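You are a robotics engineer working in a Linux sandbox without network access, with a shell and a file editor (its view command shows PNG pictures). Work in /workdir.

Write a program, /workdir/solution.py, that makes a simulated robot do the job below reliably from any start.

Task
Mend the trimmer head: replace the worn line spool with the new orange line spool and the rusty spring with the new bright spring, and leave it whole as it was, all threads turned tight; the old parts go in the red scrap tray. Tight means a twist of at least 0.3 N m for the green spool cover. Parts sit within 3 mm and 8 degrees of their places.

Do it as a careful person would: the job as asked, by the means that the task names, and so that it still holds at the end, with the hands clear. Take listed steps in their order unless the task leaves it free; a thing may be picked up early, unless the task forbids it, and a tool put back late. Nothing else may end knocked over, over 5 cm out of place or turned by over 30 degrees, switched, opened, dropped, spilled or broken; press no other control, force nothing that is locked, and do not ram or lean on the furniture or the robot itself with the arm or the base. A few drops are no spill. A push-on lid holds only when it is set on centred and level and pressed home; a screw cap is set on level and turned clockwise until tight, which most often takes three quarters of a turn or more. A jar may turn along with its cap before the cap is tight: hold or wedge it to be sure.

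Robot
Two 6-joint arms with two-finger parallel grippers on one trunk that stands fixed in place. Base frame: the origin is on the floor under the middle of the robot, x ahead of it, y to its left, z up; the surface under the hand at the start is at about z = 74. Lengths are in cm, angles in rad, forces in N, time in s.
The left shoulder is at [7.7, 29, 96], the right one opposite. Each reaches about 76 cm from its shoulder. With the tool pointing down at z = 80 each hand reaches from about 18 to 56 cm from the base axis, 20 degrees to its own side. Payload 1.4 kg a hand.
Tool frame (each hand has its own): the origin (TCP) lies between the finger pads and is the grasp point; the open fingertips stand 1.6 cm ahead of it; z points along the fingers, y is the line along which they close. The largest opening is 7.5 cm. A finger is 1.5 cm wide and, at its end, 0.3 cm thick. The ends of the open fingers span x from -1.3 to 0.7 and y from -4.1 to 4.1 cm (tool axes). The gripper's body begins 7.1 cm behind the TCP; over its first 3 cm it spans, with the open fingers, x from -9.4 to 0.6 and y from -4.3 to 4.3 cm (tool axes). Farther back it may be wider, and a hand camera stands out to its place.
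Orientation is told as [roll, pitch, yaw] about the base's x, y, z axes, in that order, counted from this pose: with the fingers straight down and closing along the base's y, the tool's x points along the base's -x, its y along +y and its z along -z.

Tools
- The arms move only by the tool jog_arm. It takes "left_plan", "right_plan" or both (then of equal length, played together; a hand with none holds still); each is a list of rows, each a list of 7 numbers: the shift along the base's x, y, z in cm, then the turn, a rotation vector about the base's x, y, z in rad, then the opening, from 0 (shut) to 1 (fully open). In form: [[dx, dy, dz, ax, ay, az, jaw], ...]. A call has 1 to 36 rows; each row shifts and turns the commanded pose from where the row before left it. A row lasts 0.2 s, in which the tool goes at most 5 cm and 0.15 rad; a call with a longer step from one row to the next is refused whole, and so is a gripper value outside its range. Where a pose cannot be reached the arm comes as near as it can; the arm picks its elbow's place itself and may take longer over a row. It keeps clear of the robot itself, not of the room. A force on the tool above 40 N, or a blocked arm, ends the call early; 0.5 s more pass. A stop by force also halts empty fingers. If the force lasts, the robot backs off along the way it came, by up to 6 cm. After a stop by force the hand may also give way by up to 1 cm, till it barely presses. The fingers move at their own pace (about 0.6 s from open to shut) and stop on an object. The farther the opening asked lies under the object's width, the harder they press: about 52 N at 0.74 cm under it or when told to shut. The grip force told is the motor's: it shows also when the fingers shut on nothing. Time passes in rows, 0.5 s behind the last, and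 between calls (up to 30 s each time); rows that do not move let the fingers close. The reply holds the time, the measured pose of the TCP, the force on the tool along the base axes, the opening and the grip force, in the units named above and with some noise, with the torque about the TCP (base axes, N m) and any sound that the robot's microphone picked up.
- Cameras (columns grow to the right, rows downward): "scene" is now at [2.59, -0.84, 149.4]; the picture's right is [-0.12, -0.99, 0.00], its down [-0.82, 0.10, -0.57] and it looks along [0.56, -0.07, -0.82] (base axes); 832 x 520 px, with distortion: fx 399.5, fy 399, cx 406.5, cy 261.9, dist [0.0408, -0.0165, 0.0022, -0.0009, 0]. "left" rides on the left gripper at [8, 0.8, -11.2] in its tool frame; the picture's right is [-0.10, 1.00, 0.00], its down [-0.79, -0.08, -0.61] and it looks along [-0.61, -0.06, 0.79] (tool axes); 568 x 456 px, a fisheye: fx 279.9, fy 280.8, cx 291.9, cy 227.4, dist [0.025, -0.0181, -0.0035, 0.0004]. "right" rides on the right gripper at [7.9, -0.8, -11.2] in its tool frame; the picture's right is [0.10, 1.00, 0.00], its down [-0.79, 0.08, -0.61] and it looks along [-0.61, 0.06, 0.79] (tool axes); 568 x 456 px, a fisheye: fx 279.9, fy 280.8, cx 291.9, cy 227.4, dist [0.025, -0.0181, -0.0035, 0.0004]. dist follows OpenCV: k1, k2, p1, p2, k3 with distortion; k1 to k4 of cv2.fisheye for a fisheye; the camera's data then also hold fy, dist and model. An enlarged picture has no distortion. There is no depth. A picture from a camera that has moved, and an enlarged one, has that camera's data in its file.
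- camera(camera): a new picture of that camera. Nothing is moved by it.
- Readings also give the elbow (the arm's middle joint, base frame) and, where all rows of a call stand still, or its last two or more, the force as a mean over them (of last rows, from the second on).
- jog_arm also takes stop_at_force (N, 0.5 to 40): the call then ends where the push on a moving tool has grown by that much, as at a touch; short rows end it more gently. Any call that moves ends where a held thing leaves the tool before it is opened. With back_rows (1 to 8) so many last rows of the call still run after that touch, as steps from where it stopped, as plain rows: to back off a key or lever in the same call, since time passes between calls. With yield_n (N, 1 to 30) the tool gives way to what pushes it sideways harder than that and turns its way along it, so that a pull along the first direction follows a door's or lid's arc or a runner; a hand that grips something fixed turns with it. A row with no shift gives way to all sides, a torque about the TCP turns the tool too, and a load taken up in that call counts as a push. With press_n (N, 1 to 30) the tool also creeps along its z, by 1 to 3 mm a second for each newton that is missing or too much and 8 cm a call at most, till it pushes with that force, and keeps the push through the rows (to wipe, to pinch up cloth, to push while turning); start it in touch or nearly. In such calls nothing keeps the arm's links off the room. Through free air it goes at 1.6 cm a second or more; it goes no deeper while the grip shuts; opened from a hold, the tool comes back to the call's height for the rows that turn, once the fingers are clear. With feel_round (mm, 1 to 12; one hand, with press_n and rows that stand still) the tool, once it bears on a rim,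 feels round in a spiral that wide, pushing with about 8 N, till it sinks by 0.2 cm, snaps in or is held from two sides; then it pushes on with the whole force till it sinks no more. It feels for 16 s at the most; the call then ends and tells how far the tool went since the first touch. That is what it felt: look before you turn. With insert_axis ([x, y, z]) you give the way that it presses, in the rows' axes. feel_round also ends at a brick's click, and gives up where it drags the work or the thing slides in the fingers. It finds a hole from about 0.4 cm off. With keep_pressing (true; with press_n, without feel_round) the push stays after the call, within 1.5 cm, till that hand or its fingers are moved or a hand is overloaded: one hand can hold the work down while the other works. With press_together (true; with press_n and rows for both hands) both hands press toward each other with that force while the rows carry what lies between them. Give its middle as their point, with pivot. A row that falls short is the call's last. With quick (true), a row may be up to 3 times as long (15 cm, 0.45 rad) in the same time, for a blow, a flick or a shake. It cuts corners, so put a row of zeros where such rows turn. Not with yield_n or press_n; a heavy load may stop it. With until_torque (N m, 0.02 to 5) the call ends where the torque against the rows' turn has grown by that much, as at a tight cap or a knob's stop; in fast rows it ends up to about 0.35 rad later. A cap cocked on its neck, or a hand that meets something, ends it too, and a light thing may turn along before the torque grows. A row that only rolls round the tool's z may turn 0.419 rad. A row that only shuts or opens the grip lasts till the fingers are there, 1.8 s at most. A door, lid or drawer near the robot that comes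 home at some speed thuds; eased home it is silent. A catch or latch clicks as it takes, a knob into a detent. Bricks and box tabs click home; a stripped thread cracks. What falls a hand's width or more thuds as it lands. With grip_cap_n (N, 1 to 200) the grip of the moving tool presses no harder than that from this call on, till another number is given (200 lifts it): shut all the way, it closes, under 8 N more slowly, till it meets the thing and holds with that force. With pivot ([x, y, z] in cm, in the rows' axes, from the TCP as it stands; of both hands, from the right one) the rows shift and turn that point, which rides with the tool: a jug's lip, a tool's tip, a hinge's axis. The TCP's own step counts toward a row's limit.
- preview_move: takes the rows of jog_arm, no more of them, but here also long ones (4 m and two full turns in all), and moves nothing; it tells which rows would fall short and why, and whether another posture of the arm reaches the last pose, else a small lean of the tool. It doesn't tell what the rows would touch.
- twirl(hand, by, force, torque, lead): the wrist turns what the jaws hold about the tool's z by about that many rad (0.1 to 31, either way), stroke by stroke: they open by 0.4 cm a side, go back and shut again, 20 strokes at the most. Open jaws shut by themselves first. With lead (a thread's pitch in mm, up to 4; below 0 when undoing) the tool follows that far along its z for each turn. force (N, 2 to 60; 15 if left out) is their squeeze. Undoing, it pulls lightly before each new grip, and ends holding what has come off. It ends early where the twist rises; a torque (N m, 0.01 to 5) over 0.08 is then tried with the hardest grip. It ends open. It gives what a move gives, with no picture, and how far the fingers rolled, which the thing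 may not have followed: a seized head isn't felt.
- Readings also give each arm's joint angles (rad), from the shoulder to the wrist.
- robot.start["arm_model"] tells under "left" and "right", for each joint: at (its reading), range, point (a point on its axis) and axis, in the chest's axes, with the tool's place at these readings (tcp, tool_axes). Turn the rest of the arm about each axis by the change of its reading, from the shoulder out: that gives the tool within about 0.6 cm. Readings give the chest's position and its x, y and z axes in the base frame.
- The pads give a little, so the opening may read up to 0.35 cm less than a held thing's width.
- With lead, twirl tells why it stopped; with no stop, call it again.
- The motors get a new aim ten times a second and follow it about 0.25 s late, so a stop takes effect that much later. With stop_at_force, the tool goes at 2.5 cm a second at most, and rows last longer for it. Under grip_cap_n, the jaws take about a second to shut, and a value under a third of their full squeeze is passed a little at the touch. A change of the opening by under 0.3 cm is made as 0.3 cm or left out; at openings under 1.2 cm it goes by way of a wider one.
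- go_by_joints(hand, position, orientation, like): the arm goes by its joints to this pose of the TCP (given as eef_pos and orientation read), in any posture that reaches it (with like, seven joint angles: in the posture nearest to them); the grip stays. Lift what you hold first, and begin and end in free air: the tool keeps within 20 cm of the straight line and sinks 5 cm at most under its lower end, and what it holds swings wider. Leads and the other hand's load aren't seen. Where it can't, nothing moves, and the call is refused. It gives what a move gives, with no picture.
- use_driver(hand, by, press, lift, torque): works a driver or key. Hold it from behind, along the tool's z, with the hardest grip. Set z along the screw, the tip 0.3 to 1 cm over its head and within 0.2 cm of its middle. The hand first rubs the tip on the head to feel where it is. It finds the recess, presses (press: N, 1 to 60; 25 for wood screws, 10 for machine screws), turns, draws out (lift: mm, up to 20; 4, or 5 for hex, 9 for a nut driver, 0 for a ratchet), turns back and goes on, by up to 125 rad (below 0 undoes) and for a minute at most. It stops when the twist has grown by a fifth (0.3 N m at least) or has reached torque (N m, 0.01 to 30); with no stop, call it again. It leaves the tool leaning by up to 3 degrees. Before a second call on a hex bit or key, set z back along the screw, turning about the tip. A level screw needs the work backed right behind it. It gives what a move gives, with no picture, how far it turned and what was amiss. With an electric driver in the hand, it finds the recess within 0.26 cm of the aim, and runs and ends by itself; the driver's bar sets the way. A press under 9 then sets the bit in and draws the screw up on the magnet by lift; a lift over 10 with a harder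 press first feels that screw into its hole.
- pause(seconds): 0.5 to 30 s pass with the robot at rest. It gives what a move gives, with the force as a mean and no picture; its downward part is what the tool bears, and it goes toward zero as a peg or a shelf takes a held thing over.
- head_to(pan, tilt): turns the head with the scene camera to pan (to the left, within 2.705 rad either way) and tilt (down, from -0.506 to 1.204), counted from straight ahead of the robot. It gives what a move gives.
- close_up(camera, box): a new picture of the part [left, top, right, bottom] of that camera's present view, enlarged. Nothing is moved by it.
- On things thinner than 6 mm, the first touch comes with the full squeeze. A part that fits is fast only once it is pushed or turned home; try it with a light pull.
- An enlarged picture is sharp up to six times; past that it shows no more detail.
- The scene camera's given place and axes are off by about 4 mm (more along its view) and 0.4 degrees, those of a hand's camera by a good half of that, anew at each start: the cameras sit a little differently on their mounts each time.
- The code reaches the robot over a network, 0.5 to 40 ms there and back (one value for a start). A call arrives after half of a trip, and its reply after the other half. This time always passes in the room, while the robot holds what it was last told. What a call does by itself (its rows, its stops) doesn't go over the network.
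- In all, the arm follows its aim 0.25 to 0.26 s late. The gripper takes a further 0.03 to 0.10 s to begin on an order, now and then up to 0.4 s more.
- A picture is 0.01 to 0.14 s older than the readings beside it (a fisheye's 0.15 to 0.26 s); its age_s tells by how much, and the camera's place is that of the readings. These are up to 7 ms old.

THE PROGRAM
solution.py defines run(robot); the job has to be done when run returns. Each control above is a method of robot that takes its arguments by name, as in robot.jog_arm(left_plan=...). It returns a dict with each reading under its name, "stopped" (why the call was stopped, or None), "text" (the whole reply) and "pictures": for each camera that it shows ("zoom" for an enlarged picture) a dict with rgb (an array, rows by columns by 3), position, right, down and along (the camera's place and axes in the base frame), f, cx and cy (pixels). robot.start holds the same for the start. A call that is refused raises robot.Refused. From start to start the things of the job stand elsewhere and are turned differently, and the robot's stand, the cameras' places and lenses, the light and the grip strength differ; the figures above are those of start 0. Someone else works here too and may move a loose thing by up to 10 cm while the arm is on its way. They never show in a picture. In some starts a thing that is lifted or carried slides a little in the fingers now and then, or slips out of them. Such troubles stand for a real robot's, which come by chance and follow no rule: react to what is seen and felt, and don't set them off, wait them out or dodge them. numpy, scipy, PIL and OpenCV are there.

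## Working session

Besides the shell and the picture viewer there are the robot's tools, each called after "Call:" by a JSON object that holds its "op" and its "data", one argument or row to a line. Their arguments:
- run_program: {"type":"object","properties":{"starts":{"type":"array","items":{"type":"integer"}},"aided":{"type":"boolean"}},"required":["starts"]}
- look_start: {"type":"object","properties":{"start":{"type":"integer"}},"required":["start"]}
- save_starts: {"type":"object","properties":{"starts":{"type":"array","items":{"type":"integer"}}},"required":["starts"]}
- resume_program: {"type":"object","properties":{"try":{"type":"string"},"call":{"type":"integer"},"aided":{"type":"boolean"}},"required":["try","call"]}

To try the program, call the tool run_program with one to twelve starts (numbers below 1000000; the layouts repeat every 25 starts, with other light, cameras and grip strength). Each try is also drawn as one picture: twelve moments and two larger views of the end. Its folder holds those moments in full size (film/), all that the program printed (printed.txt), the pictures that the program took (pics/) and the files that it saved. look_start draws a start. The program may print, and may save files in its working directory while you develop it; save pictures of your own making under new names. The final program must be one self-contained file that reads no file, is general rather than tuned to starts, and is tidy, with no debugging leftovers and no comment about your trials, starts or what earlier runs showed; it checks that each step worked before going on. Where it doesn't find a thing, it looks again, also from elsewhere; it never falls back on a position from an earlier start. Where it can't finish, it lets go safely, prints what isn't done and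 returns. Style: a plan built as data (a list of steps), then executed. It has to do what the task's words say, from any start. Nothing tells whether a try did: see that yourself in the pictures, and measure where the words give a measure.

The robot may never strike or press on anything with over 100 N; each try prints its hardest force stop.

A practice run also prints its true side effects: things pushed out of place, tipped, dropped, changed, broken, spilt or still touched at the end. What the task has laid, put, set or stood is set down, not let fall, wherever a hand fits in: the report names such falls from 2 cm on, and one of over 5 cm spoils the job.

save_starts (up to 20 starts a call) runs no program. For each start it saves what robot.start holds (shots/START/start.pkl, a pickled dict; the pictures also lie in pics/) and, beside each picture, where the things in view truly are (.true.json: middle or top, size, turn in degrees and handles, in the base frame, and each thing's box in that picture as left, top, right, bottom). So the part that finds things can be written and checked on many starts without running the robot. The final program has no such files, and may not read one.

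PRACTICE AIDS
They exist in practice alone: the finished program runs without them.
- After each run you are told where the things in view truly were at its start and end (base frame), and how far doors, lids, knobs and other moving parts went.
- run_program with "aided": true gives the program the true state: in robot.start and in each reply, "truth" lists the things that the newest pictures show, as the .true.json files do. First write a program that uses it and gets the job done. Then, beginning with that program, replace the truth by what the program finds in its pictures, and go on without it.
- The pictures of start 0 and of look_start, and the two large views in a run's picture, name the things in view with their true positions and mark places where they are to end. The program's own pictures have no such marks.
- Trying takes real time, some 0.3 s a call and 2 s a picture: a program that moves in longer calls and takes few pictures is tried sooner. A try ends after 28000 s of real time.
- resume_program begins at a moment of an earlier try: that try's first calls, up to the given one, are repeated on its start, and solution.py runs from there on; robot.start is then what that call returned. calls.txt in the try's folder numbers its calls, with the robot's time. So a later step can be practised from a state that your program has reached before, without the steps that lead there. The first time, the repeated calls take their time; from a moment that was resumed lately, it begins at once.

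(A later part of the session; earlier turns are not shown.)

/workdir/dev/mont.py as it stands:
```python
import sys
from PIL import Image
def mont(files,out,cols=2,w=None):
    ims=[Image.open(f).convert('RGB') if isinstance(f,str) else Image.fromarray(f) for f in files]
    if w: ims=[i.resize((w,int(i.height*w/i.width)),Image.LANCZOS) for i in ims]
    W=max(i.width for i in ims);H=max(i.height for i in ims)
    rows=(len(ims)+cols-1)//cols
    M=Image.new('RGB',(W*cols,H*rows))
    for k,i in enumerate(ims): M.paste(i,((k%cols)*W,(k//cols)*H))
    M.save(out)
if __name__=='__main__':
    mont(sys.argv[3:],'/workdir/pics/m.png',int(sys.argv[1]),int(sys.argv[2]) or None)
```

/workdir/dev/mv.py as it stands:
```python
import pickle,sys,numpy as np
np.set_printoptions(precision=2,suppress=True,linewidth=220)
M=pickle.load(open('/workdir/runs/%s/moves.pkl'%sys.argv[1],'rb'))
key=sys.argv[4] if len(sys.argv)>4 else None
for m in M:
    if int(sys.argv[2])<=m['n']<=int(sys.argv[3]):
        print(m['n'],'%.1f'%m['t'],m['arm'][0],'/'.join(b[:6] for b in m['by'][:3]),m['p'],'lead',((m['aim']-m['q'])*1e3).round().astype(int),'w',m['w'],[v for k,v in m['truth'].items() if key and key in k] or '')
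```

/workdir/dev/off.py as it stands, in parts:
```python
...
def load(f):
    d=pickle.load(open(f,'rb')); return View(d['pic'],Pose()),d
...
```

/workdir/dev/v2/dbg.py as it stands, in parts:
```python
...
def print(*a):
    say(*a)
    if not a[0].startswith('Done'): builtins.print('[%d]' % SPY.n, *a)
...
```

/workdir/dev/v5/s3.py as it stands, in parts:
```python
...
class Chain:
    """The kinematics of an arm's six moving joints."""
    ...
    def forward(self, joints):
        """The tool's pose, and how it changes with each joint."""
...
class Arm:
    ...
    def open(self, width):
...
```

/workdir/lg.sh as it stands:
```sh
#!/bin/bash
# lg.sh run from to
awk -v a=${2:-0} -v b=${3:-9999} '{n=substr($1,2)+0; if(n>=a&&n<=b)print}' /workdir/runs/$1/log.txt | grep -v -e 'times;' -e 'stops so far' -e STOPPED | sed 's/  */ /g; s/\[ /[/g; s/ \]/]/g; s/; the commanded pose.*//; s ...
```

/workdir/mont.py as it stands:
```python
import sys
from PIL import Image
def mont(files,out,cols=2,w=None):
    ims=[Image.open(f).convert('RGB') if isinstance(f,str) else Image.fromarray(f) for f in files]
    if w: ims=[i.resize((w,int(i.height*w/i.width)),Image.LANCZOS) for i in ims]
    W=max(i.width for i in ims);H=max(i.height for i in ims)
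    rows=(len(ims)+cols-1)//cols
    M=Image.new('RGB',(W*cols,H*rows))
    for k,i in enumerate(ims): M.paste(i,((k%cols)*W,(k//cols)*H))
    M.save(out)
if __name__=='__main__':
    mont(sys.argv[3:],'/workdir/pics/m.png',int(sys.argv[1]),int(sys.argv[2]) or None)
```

```bash
cd /workdir; for s in 103 104 106; do grep -a twists runs/035_start$s/log.txt | cut -c1-200; echo; done; cat runs/03[3-5]*/log.txt | grep -a EXTRA | sed 's/^\[[0-9]* [0-9]*s\] *//; s/[0-9.]\+/N/g' | cut -c1-140 | sort | uniq -c | sort -rn | head -20
```

```text
[49 60s]   twists 0.45 0.21 0.20 0.21 0.17 0.16 [50.91  2.94 82.1 ] 
[67 94s]   twists 0.20 0.21 0.22 0.19 0.19 0.16 [51.05  2.97 82.23] 
[86 128s]   twists 0.17 0.21 0.21 0.20 0.20 0.19 [51.04  2.97 82.39] 
[107 165s]   twists 0.19 0.18 0.18 0.22 0.20 0.17 [50.95  2.96 82.44] 
[125 199s]   twists 0.16 0.17 0.20 0.19 0.18 0.20 [50.95  2.91 82.53] 
[144 236s]   twists 0.17 0.21 0.15 0.22 0.19 0.13 [50.88  2.96 86.76] 
[421 650s]   twists 0.17 0.22 0.20 0.20 0.18 0.19 0.21 0.19 0.20 0.17 [50.78  3.59 82.36] 
[445 688s]   twists 0.20 0.21 0.20 0.18 0.18 0.20 0.23 0.23 0.19 0.20 [50.85  3.7  82.27] 
[466 723s]   twists 0.21 0.22 0.18 0.20 0.18 0.19 0.18 0.25 0.19 0.23 [50.83  3.45 82.16] 
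[487 758s]   twists 0.18 0.21 0.20 0.22 0.21 0.19 0.16 0.17 0.23 0.17 [50.8   3.46 82.05] 
[508 793s]   twists 0.19 0.22 0.20 0.22 0.18 0.21 0.20 0.23 0.21 0.18 [50.81  3.5  81.94] 
[530 830s]   twists 0.19 0.19 0.20 0.19 0.22 0.19 0.22 0.18 0.32 0.39 0.46 0.55 [50.69  3.28 81.87] 
[547 854s]   twists 0.67 [50.99  3.36 81.96] 

[48 69s]   twists 0.36 0.17 0.18 0.19 0.18 0.17 [51.02 12.47 82.01] 
[69 107s]   twists 0.16 0.21 0.21 0.18 0.19 0.13 [51.07 12.54 82.09] 
[87 142s]   twists 0.16 0.19 0.22 0.17 0.22 0.19 [51.12 12.56 82.22] 
[105 177s]   twists 0.18 0.18 0.16 0.20 0.17 0.13 [51.08 12.51 82.34] 
[125 217s]   twists 0.21 0.20 0.19 0.19 0.16 0.08 [50.87 12.58 86.07] 
[394 632s]   twists 0.18 0.15 0.17 0.17 0.18 0.17 0.18 0.23 0.19 0.22 0.20 0.20 [50.82 13.66 82.  ] 
[418 672s]   twists 0.15 0.17 0.18 0.19 0.22 0.21 0.22 0.20 0.21 0.21 0.20 0.18 [50.85 13.51 81.86] 
[443 714s]   twists 0.17 0.17 0.15 0.14 0.18 0.19 0.17 0.15 0.17 0.17 0.18 0.17 [50.8  13.49 81.8 ] 
[468 756s]   twists 0.13 0.21 0.17 0.16 0.13 0.19 0.21 0.22 0.15 0.20 0.16 0.19 [50.81 13.45 81.64] 
[495 799s]   twists 0.15 0.16 0.19 0.19 0.14 0.20 0.17 0.21 0.21 0.21 0.40 0.47 0.60 0.57 [50.75 13.35 81.51] 
[513 825s]   twists 0.67 [50.52 13.   81.65] 

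[46 67s]   twists 0.35 0.22 0.18 0.20 0.16 0.14 [50.99 -8.01 81.43] 
[64 102s]   twists 0.17 0.17 0.19 0.17 0.20 0.17 [50.92 -7.97 81.67] 
[83 139s]   twists 0.18 0.17 0.18 0.21 0.21 0.14 [50.9  -7.95 81.62] 
[101 174s]   twists 0.20 0.21 0.21 0.20 0.19 0.14 [50.89 -7.83 81.79] 
[123 213s]   twists 0.18 0.17 0.18 0.18 0.15 0.17 [50.82 -7.94 81.83] 
[140 250s]   twists 0.09 0.13 0.14 0.15 0.09 0.11 [50.79 -8.05 85.64] 
[500 812s]   twists 0.16 0.17 0.20 0.18 0.18 0.21 0.17 0.21 0.17 0.19 0.17 0.18 [50.92 -6.49 81.41] 
[525 854s]   twists 0.16 0.18 0.19 0.16 0.21 0.18 0.18 0.18 0.21 0.15 0.18 0.14 [50.84 -6.4  81.29] 
[551 897s]   twists 0.13 0.18 0.18 0.16 0.20 0.17 0.19 0.18 0.19 0.18 0.19 0.18 [50.94 -6.45 81.18] 
[578 941s]   twists 0.18 0.17 0.19 0.17 0.20 0.16 0.19 0.16 0.18 0.16 0.13 0.16 [50.86 -6.32 81.05] 
[604 984s]   twists 0.14 0.16 0.14 0.14 0.18 0.15 0.20 0.19 0.21 0.22 0.43 0.53 0.59 0.62 [50.98 -6.47 80.97] 
[620 1009s]   twists 0.83 [51.02 -7.19 81.16] 

    178 EXTRA ['stops so far: N']
      5 EXTRA ["left hand out of reach, approached as far as the arm can: row N (row N: the arm would meet the robot's body; short by N cm and N rad
      4 EXTRA ['stopped in row N (left hand): the held thing left the tool; the commanded pose is now the measured one']
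      1 EXTRA ['stops so far: N', 'stopped in row N (right hand): the arm was blocked; the commanded pose is now the measured one']
      1 EXTRA ['stopped in row N (right hand): the held thing left the tool; the commanded pose is now the measured one']
```

Call:
{"op": "run_program", "data": {
  "starts": [112,113,114,115,116,117,118,119,120,121,122,123]
}}

```text
start 112: the program ran to its end; ended at 866 s after 574 calls; force stops 0; side effects: none; picture: runs/036_start112/film.png
truly, at the start (base frame, cm): bright spring middle [53.5, 34.2, 75.4], turned -105.0 degrees; orange line spool middle [57.9, 24.9, 76.9], turned 53.0 degrees; green spool cover middle [51.0, 3.0, 80.2], turned -90.0 degrees; worn line spool middle [51.0, 3.0, 80.1], turned -90.0 degrees; trimmer scrap top [54.5, -35.0, 74.4], turned -90.0 degrees; red scrap tray middle [54.5, -35.0, 75.5], turned -90.0 degrees
truly, at the end (base frame, cm): orange line spool middle [51.0, 3.0, 80.1], turned 29.0 degrees; green spool cover middle [51.0, 3.0, 80.2], turned -79.0 degrees; worn line spool middle [53.9, -32.1, 77.3], turned -128.0 degrees; rusty spring middle [56.8, -40.0, 75.8], turned -139.0 degrees; trimmer scrap top [54.5, -35.0, 74.4], turned -90.0 degrees; red scrap tray middle [54.5, -35.0, 75.5], turned -90.0 degrees
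[297] Trouble in "set the orange spool over the spring": the left hand does not see the orange spool where it was
[549] real 1016s, cpu 56s, pics 102

start 113: the program ran to its end; ended at 854 s after 550 calls; force stops 0; side effects: none; picture: runs/036_start113/film.png
truly, at the start (base frame, cm): bright spring middle [40.9, -4.3, 75.4], turned -93.0 degrees; orange line spool middle [62.7, 23.4, 76.9], turned 7.0 degrees; green spool cover middle [51.0, -12.0, 80.2], turned -90.0 degrees; worn line spool middle [51.0, -12.0, 80.1], turned -90.0 degrees; trimmer scrap top [54.5, -50.0, 74.4], turned -90.0 degrees; red scrap tray middle [54.5, -50.0, 75.5], turned -90.0 degrees; leaflet middle [73.1, -13.8, 87.3], turned -97.0 degrees
truly, at the end (base frame, cm): orange line spool middle [51.1, -12.0, 80.1], turned -30.0 degrees; green spool cover middle [51.0, -12.0, 80.2], turned -31.0 degrees; worn line spool middle [53.6, -46.8, 77.3], turned -131.0 degrees; rusty spring middle [52.6, -54.6, 75.8], turned -137.0 degrees; trimmer scrap top [54.5, -50.0, 74.4], turned -90.0 degrees; red scrap tray middle [54.5, -50.0, 75.5], turned -90.0 degrees
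[531] real 1046s, cpu 56s, pics 96

start 114: the program ran to its end; ended at 838 s after 548 calls; force stops 0; side effects: none; picture: runs/036_start114/film.png
truly, at the start (base frame, cm): bright spring middle [36.0, 5.4, 75.4], turned -64.0 degrees; orange line spool middle [55.1, 3.8, 76.9], turned -108.0 degrees; green spool cover middle [51.0, -17.0, 80.2], turned -90.0 degrees; worn line spool middle [51.0, -17.0, 80.1], turned -90.0 degrees; trimmer scrap top [54.5, -55.0, 74.4], turned -90.0 degrees; red scrap tray middle [54.5, -55.0, 75.5], turned -90.0 degrees; leaflet middle [75.1, -37.4, 87.3], turned -84.0 degrees
truly, at the end (base frame, cm): bright spring middle [51.0, -17.0, 78.6], turned -97.0 degrees; orange line spool middle [51.0, -17.1, 80.1], turned -127.0 degrees; green spool cover middle [51.0, -17.0, 80.2], turned -25.0 degrees; worn line spool middle [53.4, -52.0, 77.3], turned -132.0 degrees; rusty spring middle [52.6, -59.9, 75.8], turned -143.0 degrees; trimmer scrap top [54.5, -55.0, 74.4], turned -90.0 degrees; red scrap tray middle [54.5, -55.0, 75.5], turned -90.0 degrees
[529] real 995s, cpu 55s, pics 94

start 115: the program ran to its end; ended at 889 s after 597 calls; force stops 0; side effects: none; picture: runs/036_start115/film.png
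truly, at the start (base frame, cm): bright spring middle [30.1, 17.7, 75.4], turned 94.0 degrees; orange line spool middle [65.0, 29.5, 76.9], turned -96.0 degrees; green spool cover middle [51.0, 13.0, 80.2], turned -90.0 degrees; worn line spool middle [51.0, 13.0, 80.1], turned -90.0 degrees; trimmer scrap top [54.5, -25.0, 74.4], turned -90.0 degrees; red scrap tray middle [54.5, -25.0, 75.5], turned -90.0 degrees
truly, at the end (base frame, cm): bright spring middle [51.0, 13.0, 78.6], turned 100.0 degrees; orange line spool middle [51.0, 13.0, 80.1], turned -116.0 degrees; green spool cover middle [51.0, 13.0, 80.2], turned -20.0 degrees; worn line spool middle [54.2, -22.1, 77.3], turned -154.0 degrees; rusty spring middle [57.1, -29.9, 75.8], turned -133.0 degrees; trimmer scrap top [54.5, -25.0, 74.4], turned -90.0 degrees
[192] Trouble in "put the worn spool in the scrap tray": something holds the right hand back
[560] real 1045s, cpu 65s, pics 101

start 116: the program ran to its end; ended at 885 s after 579 calls; force stops 0; side effects: none; picture: runs/036_start116/film.png
truly, at the start (base frame, cm): bright spring middle [43.5, 30.2, 75.4], turned -138.0 degrees; orange line spool middle [54.2, 24.1, 76.9], turned -134.0 degrees; green spool cover middle [51.0, 3.0, 80.2], turned -90.0 degrees; worn line spool middle [51.0, 3.0, 80.1], turned -90.0 degrees; trimmer scrap top [54.5, -35.0, 74.4], turned -90.0 degrees
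truly, at the end (base frame, cm): orange line spool middle [51.0, 3.0, 80.1], turned -157.0 degrees; green spool cover middle [51.0, 3.0, 80.2], turned -116.0 degrees; worn line spool middle [53.7, -32.0, 77.3], turned -127.0 degrees; rusty spring middle [56.4, -40.0, 75.8], turned -141.0 degrees; trimmer scrap top [54.5, -35.0, 74.4], turned -90.0 degrees; red scrap tray middle [54.5, -35.0, 75.5], turned -90.0 degrees
[560] real 1015s, cpu 48s, pics 98

start 117: the program ran to its end; ended at 855 s after 544 calls; force stops 0; side effects: none; picture: runs/036_start117/film.png
truly, at the start (base frame, cm): bright spring middle [53.4, 25.0, 75.4], turned -172.0 degrees; orange line spool middle [51.0, 32.8, 76.9], turned 85.0 degrees; green spool cover middle [51.0, 13.0, 80.2], turned -90.0 degrees; worn line spool middle [51.0, 13.0, 80.1], turned -90.0 degrees; trimmer scrap top [54.5, -25.0, 74.4], turned -90.0 degrees; red scrap tray middle [54.5, -25.0, 75.5], turned -90.0 degrees
truly, at the end (base frame, cm): bright spring middle [50.9, 13.0, 78.6], turned 173.0 degrees; orange line spool middle [51.1, 13.0, 80.1], turned 56.0 degrees; green spool cover middle [51.0, 13.0, 80.2], turned -19.0 degrees; worn line spool middle [54.4, -22.0, 77.3], turned -120.0 degrees; rusty spring middle [53.5, -30.2, 75.8], turned -134.0 degrees; trimmer scrap top [54.5, -25.0, 74.4], turned -90.0 degrees
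[516] real 1011s, cpu 61s, pics 95

start 118: the program ran to its end; ended at 839 s after 554 calls; force stops 0; side effects: none; picture: runs/036_start118/film.png
truly, at the start (base frame, cm): bright spring middle [50.1, 35.9, 75.4], turned -150.0 degrees; orange line spool middle [44.4, 25.3, 76.9], turned -135.0 degrees; green spool cover middle [51.0, 13.0, 80.2], turned -90.0 degrees; worn line spool middle [51.0, 13.0, 80.1], turned -90.0 degrees; trimmer scrap top [54.5, -25.0, 74.4], turned -90.0 degrees; red scrap tray middle [54.5, -25.0, 75.5], turned -90.0 degrees
truly, at the end (base frame, cm): orange line spool middle [51.0, 13.0, 80.1], turned -145.0 degrees; green spool cover middle [51.0, 13.0, 80.2], turned -31.0 degrees; worn line spool middle [54.0, -22.3, 77.3], turned -124.0 degrees; rusty spring middle [57.1, -30.2, 75.8], turned -134.0 degrees; trimmer scrap top [54.5, -25.0, 74.4], turned -90.0 degrees
[525] real 1012s, cpu 53s, pics 95

start 119: the program ran to its end; ended at 844 s after 573 calls; force stops 0; side effects: none; picture: runs/036_start119/film.png
truly, at the start (base frame, cm): bright spring middle [43.9, 24.4, 75.4], turned 166.0 degrees; orange line spool middle [56.3, 20.9, 76.9], turned 18.0 degrees; green spool cover middle [51.0, -7.0, 80.2], turned -90.0 degrees; worn line spool middle [51.0, -7.0, 80.1], turned -90.0 degrees; trimmer scrap top [54.5, -45.0, 74.4], turned -90.0 degrees; red scrap tray middle [54.5, -45.0, 75.5], turned -90.0 degrees
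truly, at the end (base frame, cm): bright spring middle [51.0, -7.0, 78.6], turned 135.0 degrees; orange line spool middle [51.0, -7.0, 80.1], turned -9.0 degrees; green spool cover middle [51.0, -7.0, 80.2], turned -14.0 degrees; worn line spool middle [54.1, -42.1, 77.3], turned -131.0 degrees; rusty spring middle [56.7, -49.9, 75.8], turned -140.0 degrees; trimmer scrap top [54.5, -45.0, 74.4], turned -90.0 degrees; red scrap tray middle [54.5, -45.0, 75.5], turned -90.0 degrees
[551] real 990s, cpu 45s, pics 95

start 120: the program ran to its end; ended at 835 s after 555 calls; force stops 0; side effects: none; picture: runs/036_start120/film.png
truly, at the start (base frame, cm): bright spring middle [37.2, 5.5, 75.4], turned -166.0 degrees; orange line spool middle [51.5, 3.7, 76.9], turned 150.0 degrees; green spool cover middle [51.0, -12.0, 80.2], turned -90.0 degrees; worn line spool middle [51.0, -12.0, 80.1], turned -90.0 degrees; trimmer scrap top [54.5, -50.0, 74.4], turned -90.0 degrees; red scrap tray middle [54.5, -50.0, 75.5], turned -90.0 degrees
truly, at the end (base frame, cm): bright spring middle [51.0, -12.1, 78.6], turned 167.0 degrees; orange line spool middle [51.0, -12.0, 80.1], turned 135.0 degrees; green spool cover middle [51.0, -12.0, 80.2], turned -149.0 degrees; worn line spool middle [53.9, -47.0, 77.3], turned -131.0 degrees; rusty spring middle [56.5, -55.0, 75.8], turned -142.0 degrees; trimmer scrap top [54.5, -50.0, 74.4], turned -90.0 degrees; red scrap tray middle [54.5, -50.0, 75.5], turned -90.0 degrees
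[421] Trouble in "set the cover on and screw it tight": the right arm's move ended early: stopped in row 6 (right hand): the arm was blocked; the commanded pose is now the measured one
[537] real 967s, cpu 45s, pics 94

start 121: the program ran to its end; ended at 888 s after 603 calls; force stops 0; side effects: none; picture: runs/036_start121/film.png
truly, at the start (base frame, cm): bright spring middle [50.4, 14.4, 75.4], turned 32.0 degrees; orange line spool middle [58.9, 30.5, 76.9], turned -64.0 degrees; green spool cover middle [51.0, 3.0, 80.2], turned -90.0 degrees; worn line spool middle [51.0, 3.0, 80.1], turned -90.0 degrees; trimmer scrap top [54.5, -35.0, 74.4], turned -90.0 degrees
truly, at the end (base frame, cm): bright spring middle [50.9, 3.0, 78.6], turned 42.0 degrees; orange line spool middle [50.9, 3.0, 80.1], turned -95.0 degrees; green spool cover middle [51.0, 3.0, 80.2], turned -110.0 degrees; worn line spool middle [54.1, -32.0, 77.3], turned -129.0 degrees; rusty spring middle [52.8, -40.1, 75.8], turned -140.0 degrees; trimmer scrap top [54.5, -35.0, 74.4], turned -90.0 degrees; red scrap tray middle [54.5, -35.0, 75.5], turned -90.0 degrees
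[581] real 1020s, cpu 49s, pics 99

start 122: the program ran to its end; ended at 808 s after 543 calls; force stops 0; side effects: none; picture: runs/036_start122/film.png
truly, at the start (base frame, cm): bright spring middle [39.6, 15.9, 75.4], turned 36.0 degrees; orange line spool middle [66.9, 26.9, 76.9], turned 40.0 degrees; green spool cover middle [51.0, 13.0, 80.2], turned -90.0 degrees; worn line spool middle [51.0, 13.0, 80.1], turned -90.0 degrees; trimmer scrap top [54.5, -25.0, 74.4], turned -90.0 degrees; red scrap tray middle [54.5, -25.0, 75.5], turned -90.0 degrees
truly, at the end (base frame, cm): bright spring middle [51.0, 13.0, 78.6], turned 37.0 degrees; orange line spool middle [50.9, 12.9, 80.1], turned 21.0 degrees; green spool cover middle [51.0, 13.0, 80.2], turned -159.0 degrees; worn line spool middle [54.0, -22.1, 77.3], turned -123.0 degrees; rusty spring middle [56.7, -30.0, 75.8], turned -134.0 degrees; trimmer scrap top [54.5, -25.0, 74.4], turned -90.0 degrees
[504] real 947s, cpu 57s, pics 93

start 123: the program ran to its end; ended at 827 s after 541 calls; force stops 0; side effects: none; picture: runs/036_start123/film.png
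truly, at the start (base frame, cm): bright spring middle [53.2, 39.0, 75.4], turned -111.0 degrees; orange line spool middle [57.1, 23.3, 76.9], turned 153.0 degrees; green spool cover middle [51.0, -7.0, 80.2], turned -90.0 degrees; worn line spool middle [51.0, -7.0, 80.1], turned -90.0 degrees; trimmer scrap top [54.5, -45.0, 74.4], turned -90.0 degrees
truly, at the end (base frame, cm): bright spring middle [50.9, -7.0, 78.6], turned -159.0 degrees; orange line spool middle [50.9, -7.0, 80.1], turned 121.0 degrees; green spool cover middle [51.0, -7.0, 80.2], turned -15.0 degrees; worn line spool middle [54.0, -42.0, 77.3], turned -128.0 degrees; rusty spring middle [56.7, -49.9, 75.8], turned -137.0 degrees; trimmer scrap top [54.5, -45.0, 74.4], turned -90.0 degrees; red scrap tray middle [54.5, -45.0, 75.5], turned -90.0 degrees
[520] real 985s, cpu 46s, pics 93
```

```bash
cd /workdir; ./lg.sh 036_start115 174 193; python3 dev/mv.py 036_start115 180 195 | cut -c1-200; echo; ./lg.sh 036_start120 395 425 | tail -14; python3 dev/mv.py 036_start120 414 426 | cut -c1-200
```

```text
[174 283s] fit#27 S spool cover m0.88 [36.64 9.33 75.26] d [-0.16 -0.04 0.39] ax [-0.6 -0.3] 
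[174 283s] SEEN spool cover [36.82 9.37 74.87] 0 
[175 283s] fit#28 S orange spool m0.94 [64.67 29.27 76.15] d [0.04 0.03 -0.01] ax [-0.1 -0.4] 
[175 283s] SEEN orange spool [64.66 29.27 76.16] 0 
[176 283s] fit#29 S bright sprin m0.39 [29.75 17.72 74.55] d [0.03 0.04 -0.12] ax [0.3 -0.5] 
[176 283s] SEEN bright spring [29.7 17.7 74.67] 0 
[177 283s] LEG worn spool tray right lean 35.0 open 6.0 [50.45 12.8 76.47] 0 [52.95 -22.25 73.67] 0 z [0.41 0.4 -0.82] [0.57 0.09 -0.82]
[183 305s] fit#32 H board m0.67 [50.94 13.53 74.94] d [0.4 0.74 0.77] ax [-0.1 -1.] 
[187 310s] fit#33 H board m0.66 [50.77 12.64 74.38] d [0.23 -0.17 0.21] ax [-0.1 -0.1] 
[192 316s] Trouble in "put the worn spool in the scrap tray": something holds the right hand back
180 303.8 r carrie/pictur/close_ [49.89 12.62 85.86] lead [  2  29 -22 -19  -2 -10] w 6.01 
182 304.9 r carrie/close_/take_b [49.89 12.63 85.87] lead [  3  29 -21 -20  -1  -9] w 6.01 
184 306.6 r follow/slide/go [50.25 12.64 85.74] lead [ -7  13  15  -6 -10 -10] w 6.01 
185 308.7 r follow/slide/go [49.96 12.34 82.87] lead [ -7 -36  15 -24  -9  -7] w 6.01 
186 309.7 r carrie/close_/take_b [49.96 12.33 82.88] lead [ -7 -31   5 -18  -9  -7] w 6.01 
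188 311.5 r follow/slide/go [49.74 12.34 82.31] lead [ -9 -36   1 -19 -11  -9] w 6.01 
189 313.2 r follow/slide/go [49.9  12.4  80.62] lead [ -8 -33  -1 -11 -11  -5] w 6.01 
190 314.1 r settle/pick/bring [50.02 12.35 80.75] lead [ -7 -41  -8 -20 -12  -6] w 6.01 
191 315.0 r settle/pick/bring [50.05 12.45 81.  ] lead [ -7 -40 -22 -13  -9  -7] w 6.01 
192 316.0 r ease_o/settle/pick [49.91 12.41 80.7 ] lead [-1 -5  1 -4  0  1] w 6.01 
193 317.0 l let_go/carry_/run [ 19.99  46.82 100.13] lead [-1 -2  0  2 -2 -1] w 7.46 
195 318.7 r let_go/carry_/run [49.9  12.4  80.68] lead [-1 -6  2 -5  0  1] w 6.01 

[398 611s] twists 0.17 0.16 0.16 0.21 0.19 0.16 0.17 0.13 0.18 0.15 0.17 0.20 [51.12 -12.23 83.09] 
[405 624s] fit#82 H board m0.58 [51.19 -12.12 75.28] d [0.03 0.01 0.05] ax [-0.3 -0.2] 
[405 624s] fit#82 H spool cover m0.85 [51.22 -12.19 81.07] d [0.05 -0.08 -0.15] ax [0.5 0.5] 
[408 628s] settle [-0.45 -0.16 0.17] 1.0 -> [-0.1 -0.05 0.15] 0.3 in 2
[409 630s] grip [51.58 -12.31 82.98] 5.11 
[421 651s] STOP stopped in row 6 (right hand): the arm was blocked, the commanded pose 7.49 5.11 {}
[421 651s] Trouble in "set the cover on and screw it tight": the right arm's move ended early: stopped in row 6 (right hand): the arm was blocked
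[425 655s] twists 0.16 0.19 0.15 0.20 0.14 0.17 0.20 0.22 0.17 0.17 0.19 [51. -11.96 82.94] 
414 638.5 r follow/turn_c/screw_ [ 51.24 -12.15  83.11] lead [  1 -17  15 -21   0  33] w 5.11 
415 640.2 r follow/turn_c/screw_ [ 51.19 -12.26  83.  ] lead [  2  18  23 -33   0  42] w 5.11 
416 642.0 r follow/turn_c/screw_ [ 51.13 -12.26  82.94] lead [ -2  28  24 -10  -7  38] w 5.11 
417 643.7 r follow/turn_c/screw_ [ 51.08 -12.23  82.96] lead [ -4  36 -24  20 -11  43] w 5.11 
418 645.4 r follow/turn_c/screw_ [ 51.08 -12.27  82.93] lead [-15  30 -14  12  -1  55] w 5.11 
419 647.1 r follow/turn_c/screw_ [ 51.05 -12.23  82.93] lead [-16  26  -6   4  -1  57] w 5.11 
420 648.9 r follow/turn_c/screw_ [ 51.03 -12.17  82.9 ] lead [-16  28 -12  15   0  66] w 5.11 
422 652.1 l let_go/carry_/run [ 19.87  46.57 100.08] lead [0 0 0 0 0 0] w 7.49 
424 653.9 r let_go/carry_/run [ 51.01 -12.    82.94] lead [0 0 0 0 0 0] w 5.11 
426 655.5 r open/let_go/carry_ [ 51.   -11.96  82.98] lead [ 0  1  0 -1  0  1] w 5.11 
```

```bash
cd /workdir/dev; cat off.py | head -40; cat > t32.py <<'EOF'
exec(open('off.py').read())
import glob
st=pickle.load(open('/workdir/shots/0/start.pkl','rb'))
ch={n:Chain(st['arm_model'][n],st['chest position']) for n in ('left','right')}
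rows=[]
for r in sorted(glob.glob('/workdir/runs/03[3-6]*')):
    for m in pickle.load(open(r+'/moves.pkl','rb')):
        if 'settle' in m['by'][:1] or m['by'][:3]==['follow','slide','go']:
            c=ch[m['arm']]; lead=np.clip(m['aim']-m['q'],-m['lag'],m['lag'])
            s=c.forward(m['aim']-lead)[0].p-c.forward(m['q'])[0].p
            rows.append((np.linalg.norm(s),r[14:],m['n'],m['by'][0],m['by'][1:],s.round(1),np.round(m['F'])))
rows.sort(key=lambda x:-x[0])
print(len(rows))
for x in rows:
    if x[0]>(1.0 if x[3]=='settle' else 1.6): print('%.2f'%x[0],*x[1:])
print(max(np.linalg.norm(x[-1]) for x in rows))
EOF
timeout 300 python3 t32.py | cut -c1-150 | head -60
```

```text
for k in '12345': exec(compile(open(f'/workdir/dev/s{k}.py').read(),f's{k}.py','exec'))
import pickle,glob,time,sys
from PIL import Image
np.set_printoptions(precision=2,suppress=True,linewidth=200)
def load(f):
    d=pickle.load(open(f,'rb')); return View(d['pic'],Pose()),d
import json
THINGS={t.name:t for t in (*PARTS,BOARD,TRAY)}
def fits(run): return pickle.load(open('/workdir/runs/%s/fits.pkl'%run,'rb'))
def view_of(run,f):
    n=[x for x in sorted(glob.glob('/workdir/runs/%s/pics/*.json'%run),key=lambda x:int(x.split('/')[-1].split('_')[0])) if '/000_' not in x][f['k']-1]; pic=json.load(open(n)); pic['rgb']=np.array(Image.open(n[:-4]+'png').convert('RGB'))
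    v=View(pic,Pose()); v.pose=Pose(*f['view']); return v
def draw(v,thing,poses,name):
    im=np.ascontiguousarray(v.rgb.astype(np.uint8))
    for pose,c in zip(poses,[(255,0,0),(0,255,0),(0,128,255),(255,255,0)]):
        pts=thing.shape.outline(pose.local(v.pose.p))[0]
        for u in v.project(pose.place(pts)): cv2.circle(im,tuple(int(x) for x in u),1,c,-1)
    Image.fromarray(im).save('/workdir/pics/%s.png'%name)
def pic_view(run,name):
    n='/workdir/runs/%s/pics/%s.json'%(run,name); pic=json.load(open(n)); pic['rgb']=np.array(Image.open(n[:-4]+'png').convert('RGB')); return View(pic,Pose()),pic
def pic_names(run): return [x.split('/')[-1][:-5] for x in sorted(glob.glob('/workdir/runs/%s/pics/*.json'%run),key=lambda x:int(x.split('/')[-1].split('_')[0])) if '/000_' not in x]
8989
2.92 034_start2 311 follow ['slide', 'go', 'pick'] [-0.2 -0.9 -2.8] [-14.  10.  14.]
2.57 033_start6 267 follow ['slide', 'go', 'pick'] [-0.3  0.1 -2.5] [6. 1. 9.]
2.50 033_start1 292 follow ['slide', 'go', 'pick'] [ 0.1 -0.   2.5] [ -7.   1. -12.]
2.45 033_start6 410 follow ['slide', 'go', 'pick'] [-0.2  0.1 -2.4] [5. 3. 9.]
2.28 033_start6 339 follow ['slide', 'go', 'pick'] [-0.5 -0.2 -2.2] [-3.  6.  8.]
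2.09 033_start9 391 settle ['pick', 'bring', 'carry_out'] [-0.1 -0.1 -2.1] [-7.  5. 12.]
1.94 034_start8 276 settle ['pick', 'bring', 'carry_out'] [ 0.9  0.5 -1.7] [-14. -12.   8.]
1.94 033_start9 425 settle ['pick', 'bring', 'carry_out'] [-0.  -0.1 -1.9] [-7.  5. 11.]
1.90 033_start2 253 settle ['pick', 'bring', 'carry_out'] [-0.3 -0.1 -1.9] [-8.  8. 10.]
1.89 033_start9 356 settle ['pick', 'bring', 'carry_out'] [ 0.1 -0.2 -1.9] [-7.  5. 10.]
1.86 033_start9 322 settle ['pick', 'bring', 'carry_out'] [-0.  -0.2 -1.8] [-6.  5. 11.]
1.83 033_start6 303 follow ['slide', 'go', 'pick'] [ 0.3  0.1 -1.8] [-17.   8.   8.]
1.74 033_start6 374 follow ['slide', 'go', 'pick'] [-0.1 -0.  -1.7] [-3.  4.  7.]
1.73 035_start108 316 follow ['slide', 'go', 'pick'] [0.4 0.  1.7] [ 2.  0. -7.]
1.69 033_start9 287 settle ['pick', 'bring', 'carry_out'] [ 0.2 -0.4 -1.6] [-3.  6. 12.]
1.69 033_start8 524 follow ['slide', 'go', 'pick'] [0.5 0.  1.6] [-0.  0. -5.]
1.65 036_start122 291 follow ['slide', 'go', 'pick'] [ 0.4 -0.   1.6] [-1. -0. -5.]
1.46 033_start1 456 settle ['pick', 'bring', 'carry_out'] [ 1.3 -0.3  0.6] [-10.   1.  11.]
1.41 033_start3 272 settle ['pick', 'bring', 'carry_out'] [ 0.7  0.3 -1.2] [2. 0. 9.]
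1.39 033_start8 336 settle ['pick', 'bring', 'carry_out'] [-0.5  0.2 -1.3] [-6.  4.  6.]
1.39 034_start14 304 settle ['pick', 'bring', 'carry_out'] [-1.2 -0.4 -0.5] [4. 1. 2.]
1.37 034_start3 297 settle ['pick', 'bring', 'carry_out'] [-0.7 -0.4 -1.1] [5. 3. 8.]
1.36 036_start119 318 settle ['insert', 'bring', 'carry_out'] [ 0.3 -0.3  1.3] [ 7. -7. -2.]
1.35 035_start110 45 settle ['take_collar', 'unscrew', 'take_off_cover'] [-1.   0.6 -0.6] [ 9. -4.  4.]
1.34 035_start101 71 settle ['take_collar', 'unscrew', 'take_off_cover'] [-1.   0.8 -0.3] [12. -6.  5.]
1.33 035_start101 526 settle ['take_collar', 'screw_cover_on', 'carry_out'] [ 1.  -0.7 -0.5] [-4.  3.  7.]
1.29 035_start100 313 settle ['insert', 'bring', 'carry_out'] [ 0.4 -0.3  1.2] [ 1.  0. -4.]
1.29 033_start8 689 settle ['take_collar', 'screw_cover_on', 'carry_out'] [ 1.1 -0.7  0.2] [ 0. -0.  5.]
1.28 036_start120 81 settle ['take_collar', 'unscrew', 'take_off_cover'] [ 1.1  0.5 -0.5] [-12.  -7.   5.]
1.28 035_start101 550 settle ['take_collar', 'screw_cover_on', 'carry_out'] [ 1.1 -0.7 -0.3] [-9.  6.  5.]
1.27 034_start23 360 settle ['insert', 'bring', 'carry_out'] [ 0.3 -0.2  1.2] [ 5. -5. -2.]
1.27 036_start120 102 settle ['take_collar', 'unscrew', 'take_off_cover'] [ 1.1  0.5 -0.4] [-0. -0.  8.]
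1.26 033_start1 334 settle ['pick', 'bring', 'carry_out'] [ 0.3  0.4 -1.2] [-5.  1.  7.]
1.23 034_start8 312 settle ['pick', 'bring', 'carry_out'] [ 0.4  0.9 -0.7] [-14. -14.   6.]
1.23 034_start8 487 settle ['insert', 'bring', 'carry_out'] [ 0.2 -0.1  1.2] [-2.  1. -6.]
1.22 036_start115 191 settle ['pick', 'bring', 'carry_out'] [0.4 0.3 1.1] [ 1.  2. -5.]
1.21 036_start120 443 settle ['take_collar', 'screw_cover_on', 'carry_out'] [ 1.2  0.1 -0.3] [-11.  -2.   4.]
1.21 034_start8 350 settle ['pick', 'bring', 'carry_out'] [0.8 0.9 0.1] [-14. -13.   5.]
1.20 035_start101 70 settle ['take_collar', 'unscrew', 'take_off_cover'] [-0.9  0.7 -0.3] [ 7. -4.  4.]
1.19 036_start120 384 settle ['take_collar', 'screw_cover_on', 'carry_out'] [ 1.   0.4 -0.4] [-10.  -3.   4.]
1.19 035_start103 287 settle ['insert', 'bring', 'carry_out'] [ 0.3 -0.2  1.1] [ 9. -5. -3.]
1.18 035_start107 41 settle ['take_collar', 'unscrew', 'take_off_cover'] [-0.9  0.5 -0.6] [11. -6.  1.]
1.18 034_start14 188 settle ['set_down', 'bring', 'carry_out'] [ 0.3 -0.1  1.1] [-0. -1. -6.]
1.17 033_start7 198 settle ['pick', 'bring', 'carry_out'] [-0.2 -0.2 -1.1] [2. 1. 3.]
1.17 035_start100 312 settle ['insert', 'bring', 'carry_out'] [ 0.4 -0.2  1.1] [ 3. -2. -3.]
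1.16 034_start13 406 settle ['insert', 'bring', 'carry_out'] [ 0.1 -0.2  1.1] [11. -9. -3.]
1.16 036_start119 291 settle ['insert', 'bring', 'carry_out'] [ 0.1 -0.2  1.1] [ 2. -1. -4.]
1.15 034_start5 318 settle ['pick', 'bring', 'carry_out'] [-0.2 -1.   0.5] [11.  9. -4.]
1.15 036_start119 317 settle ['insert', 'bring', 'carry_out'] [ 0.3 -0.2  1.1] [ 9. -9. -2.]
1.14 034_start23 376 settle ['insert', 'bring', 'carry_out'] [ 0.2 -0.1  1.1] [ 9. -7. -2.]
1.14 035_start110 44 settle ['take_collar', 'unscrew', 'take_off_cover'] [-0.9  0.5 -0.4] [ 7. -4.  4.]
1.14 035_start107 43 settle ['take_collar', 'unscrew', 'take_off_cover'] [-0.9  0.6 -0.4] [ 9. -6.  2.]
1.14 036_start120 101 settle ['take_collar', 'unscrew', 'take_off_cover'] [ 1.   0.5 -0.3] [-3. -0.  8.]
1.13 033_start3 271 settle ['pick', 'bring', 'carry_out'] [ 0.5  0.3 -0.9] [10. -1.  8.]
1.12 034_start14 189 settle ['set_down', 'bring', 'carry_out'] [ 0.3 -0.1  1.1] [ 1. -2. -4.]
1.11 036_start120 385 settle ['take_collar', 'screw_cover_on', 'carry_out'] [ 0.9  0.4 -0.5] [-15.  -4.   3.]
1.11 035_start101 549 settle ['take_collar', 'screw_cover_on', 'carry_out'] [ 0.9 -0.6 -0.2] [ 2. -2.  8.]
1.11 035_start101 525 settle ['take_collar', 'screw_cover_on', 'carry_out'] [ 0.9 -0.6 -0.3] [-3.  2.  7.]
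1.11 034_start3 58 settle ['take_collar', 'unscrew', 'take_off_cover'] [ 0.9 -0.6 -0.4] [-2.  0.  7.]
```

```bash
cd /workdir; ls pics | head -80; ls runs | head -30
```

```text
a.png
b.png
c0.png
c1.png
c14.png
c2.png
c23.png
c3.png
c4.png
c5.png
c6.png
c653.png
c654.png
c7.png
c8.png
c871.png
c872.png
c9.png
m.png
m2.png
002_start1
004_start0
005_start0
006_start0
007_start0
008_start0
009_start0
009_start1
010_start1
011_start1
012_start1
013_start1
014_start1
015_start1
016_start1
017_start1
018_start0
018_start1
018_start10
018_start11
018_start2
018_start3
018_start4
018_start5
018_start6
018_start7
018_start8
018_start9
019_start12
019_start13
```

```bash
cd /workdir
ls runs/002_start1/pics runs/004_start0/pics runs/018_start1/pics | head -40; ls runs/035_start108/film; python3 -c "
from PIL import Image
import glob
f=sorted(glob.glob('/workdir/runs/035_start108/film/*'))[-1]; im=Image.open(f); print(f, im.size)"
```

```text
runs/002_start1/pics:
000_left.json
000_left.png
000_right.json
000_right.png
000_scene.json
000_scene.png

runs/004_start0/pics:
000_left.json
000_left.png
000_right.json
000_right.png
000_scene.json
000_scene.png
002_scene.json
002_scene.png
003_zoom.json
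003_zoom.png
004_zoom.json
004_zoom.png
005_zoom.json
005_zoom.png
006_zoom.json
006_zoom.png
007_zoom.json
007_zoom.png
008_zoom.json
008_zoom.png
009_zoom.json
009_zoom.png
010_zoom.json
010_zoom.png
011_zoom.json
011_zoom.png
012_zoom.json
012_zoom.png

runs/018_start1/pics:
000_left.json
00_0s.png
01_16s.png
02_68s.png
03_111s.png
04_181s.png
05_287s.png
06_420s.png
07_516s.png
08_636s.png
09_688s.png
10_849s.png
11_1001s.png
/workdir/runs/035_start108/film/11_1001s.png (640, 400)
```

```bash
cd /workdir; python3 mont.py 5 300 runs/004_start0/pics/0{03,04,05,06,07,08,09,10,11,12}_zoom.png; ls -la pics/m.png
```

```text
-rw-r--r-- 1 agent agent 651349 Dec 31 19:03 pics/m.png
```

View /workdir/pics/m.png

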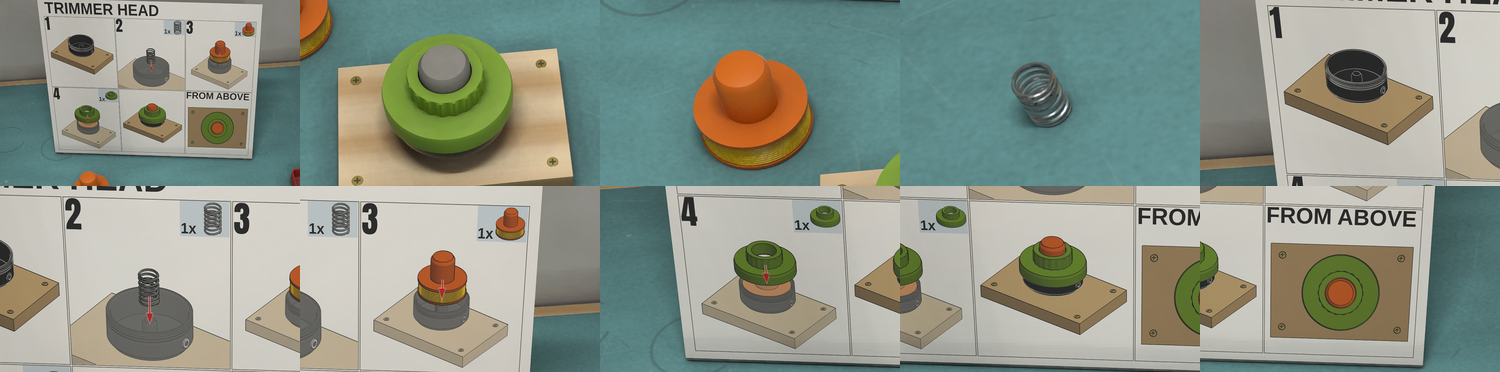

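```bash
cd /workdir; python3 dev/mv.py 033_start5 134 146 cover | cut -c1-170; echo; python3 dev/mv.py 033_start14 135 143 cover | cut -c1-170; echo; python3 dev/mv.py 033_start13 137 145 cover | cut -c1-170; echo; grep -a -A6 'STOPPED stopped in row 7' runs/021_start0/log.txt | cut -c1-330 | head -12
```

```text
134 218.1 l follow/turn_c/unscre [51.2   3.37 82.97] lead [  6 -32  12  -8  11  29] w 5.11 [([51.0, 3.0, 80.8], -91.0, 0)]
135 220.2 l follow/turn_c/unscre [51.07  3.53 83.16] lead [ 10  26 -21  10  16  18] w 5.11 [([51.0, 3.1, 81.1], -69.0, 2)]
136 222.4 l follow/turn_c/unscre [50.91  3.46 83.28] lead [  7  28 -28  21  19  18] w 5.11 [([50.9, 3.1, 81.3], -47.0, 2)]
137 224.9 l follow/slide/unscre [50.88  3.55 84.23] lead [  8 -38 -25  23  12   9] w 5.11 [([50.8, 3.1, 82.0], -47.0, 2)]
138 228.0 l follow/slide/go [50.74  3.62 86.66] lead [  7 -39 -16   7  -2 -10] w 5.11 [([50.7, 3.2, 84.5], -47.0, 1)]
139 229.3 l follow/slide/drop [50.55  4.09 85.98] lead [ -6 -37   6  -9 -15 -15] w 5.11 [([50.3, 3.4, 83.8], -47.0, 1)]
140 230.4 l drop/before/set_as [50.57  4.08 86.12] lead [ -5 -33   4  -7 -10  -8] w 6.47 [([42.0, -3.5, 75.7], -113.0, 179)]
141 232.8 l follow/slide/drop [50.58  4.06 89.95] lead [ -6  -4 -24  21 -10  -8] w 6.47 [([42.9, -3.1, 75.7], -113.0, 178)]
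142 235.5 l drop/before/set_as [50.41  4.19 90.18] lead [ -5   1 -22   9  -9  -7] w 0.0 [([42.9, -3.1, 75.7], -113.0, 178)]
143 236.5 l let_go/carry_/run [50.41  4.2  90.18] lead [ -5   1 -23   9  -9  -7] w 0.0 [([42.9, -3.1, 75.7], -113.0, 178)]
145 238.1 l open/let_go/carry_ [50.37  4.16 90.14] lead [0 0 0 0 0 0] w 0.0 [([42.9, -3.1, 75.7], -113.0, 178)]
146 239.2 l open/let_go/carry_ [50.36  4.11 90.12] lead [-1 -1  2 -1  0 -1] w 1.99 [([42.9, -3.1, 75.7], -113.0, 178)]

135 237.7 r follow/turn_c/unscre [ 51.82 -18.39  83.25] lead [ -7  24 -20  29 -17 -11] w 4.96 [([50.8, -17.1, 81.4], 43.0, 0)]
136 240.2 r follow/slide/unscre [ 51.91 -18.4   84.39] lead [ -6 -35 -16  21 -12  -9] w 4.96 [([50.8, -17.1, 82.4], 43.0, 0)]
137 243.4 r follow/slide/go [ 51.45 -18.3   86.72] lead [  1 -32 -29  17   4   6] w 4.96 [([50.4, -17.2, 84.7], 43.0, 1)]
138 244.7 r follow/slide/drop [ 50.81 -18.35  86.37] lead [  8 -29  -1  -7   5   9] w 4.96 [([49.7, -17.3, 84.4], 43.0, 1)]
139 246.2 r drop/before/set_as [ 50.83 -18.42  86.31] lead [  9 -30  -1  -7   5   9] w 6.56 [([35.5, -26.1, 78.6], 101.0, 81)]
140 248.5 r follow/slide/drop [ 50.58 -18.42  90.14] lead [  7 -25 -28  14   5  10] w 6.56 [([43.3, -26.8, 75.7], 28.0, 178)]
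141 251.6 r drop/before/set_as [ 50.61 -18.37  90.32] lead [  6 -24 -23  10   6  11] w 0.0 [([43.3, -26.8, 75.7], 28.0, 178)]
142 252.7 l let_go/carry_/run [ 20.1   46.83 100.05] lead [ 0 -1  0  0  0  0] w 7.5 [([43.3, -26.8, 75.7], 28.0, 178)]

137 231.3 r follow/turn_c/unscre [ 51.8  -12.96  82.49] lead [ -4  24 -12  13  -8  -5] w 4.98 [([51.0, -12.1, 80.9], 46.0, 2)]
138 233.8 r follow/slide/unscre [ 51.65 -13.03  83.66] lead [ -3 -34 -28  23  -8  -6] w 4.98 [([50.8, -12.1, 82.0], 46.0, 2)]
139 237.1 r follow/slide/go [ 51.61 -13.01  86.3 ] lead [  1 -48  -8   5  -7 -10] w 4.98 [([50.7, -12.2, 84.6], 46.0, 2)]
140 238.5 r follow/slide/drop [ 51.72 -13.2   85.59] lead [ -6  26 -30  24  -8 -11] w 4.98 [([50.8, -12.3, 83.9], 46.0, 2)]
141 239.6 r drop/before/set_as [ 51.94 -13.13  85.86] lead [-6 17 -4  9 -9 -6] w 6.48 [([51.0, -12.0, 80.8], 44.0, 0)]
142 241.9 r follow/slide/drop [ 51.72 -13.26  89.05] lead [ -5  19 -21  14  -9  -5] w 6.48 [([51.0, -12.0, 80.8], 44.0, 0)]
143 244.8 r drop/before/set_as [ 51.72 -13.29  89.04] lead [ -4  20 -24  15  -9  -5] w 0.0 [([51.0, -12.0, 80.8], 44.0, 0)]
144 245.8 l let_go/carry_/run [ 20.18  46.74 100.15] lead [ 0  0  0  0 -1  0] w 7.5 [([51.0, -12.0, 80.8], 44.0, 0)]

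[146 258s]   STOPPED stopped in row 7 (left hand): the force on the tool passed its limit at 51 N (the readings are from after the stop); the commanded pose is now the measured one 4.93 7.49
[146 258s] Trouble in "unscrew the cover and set it aside": the left arm was stopped: stopped in row 7 (left hand): the force on the tool passed its limit at 51 N (the readings are from after the stop); the commanded pose is now the measured one
[147 260s]   EXTRA {'stops so far': '1, the hardest at 51 N'}
[148 262s]   EXTRA {'stops so far': '1, the hardest at 51 N'}
[149 265s]   EXTRA {'stops so far': '1, the hardest at 51 N'}
[149 265s]   STOPPED stopped in row 7 (left hand): the held thing left the tool; the commanded pose is now the measured one 0.07 7.49
[149 265s] Trouble in "unscrew the cover and set it aside": the left arm was stopped: stopped in row 7 (left hand): the held thing left the tool; the commanded pose is now the measured one
[150 266s]   EXTRA {'stops so far': '1, the hardest at 51 N'}
[151 267s]   EXTRA {'stops so far': '1, the hardest at 51 N'}
[152 268s]   EXTRA {'stops so far': '1, the hardest at 51 N'}
[153 269s]   EXTRA {'stops so far': '1, the hardest at 51 N'}
[154 275s]   EXTRA {'stops so far': '1, the hardest at 51 N'}
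```

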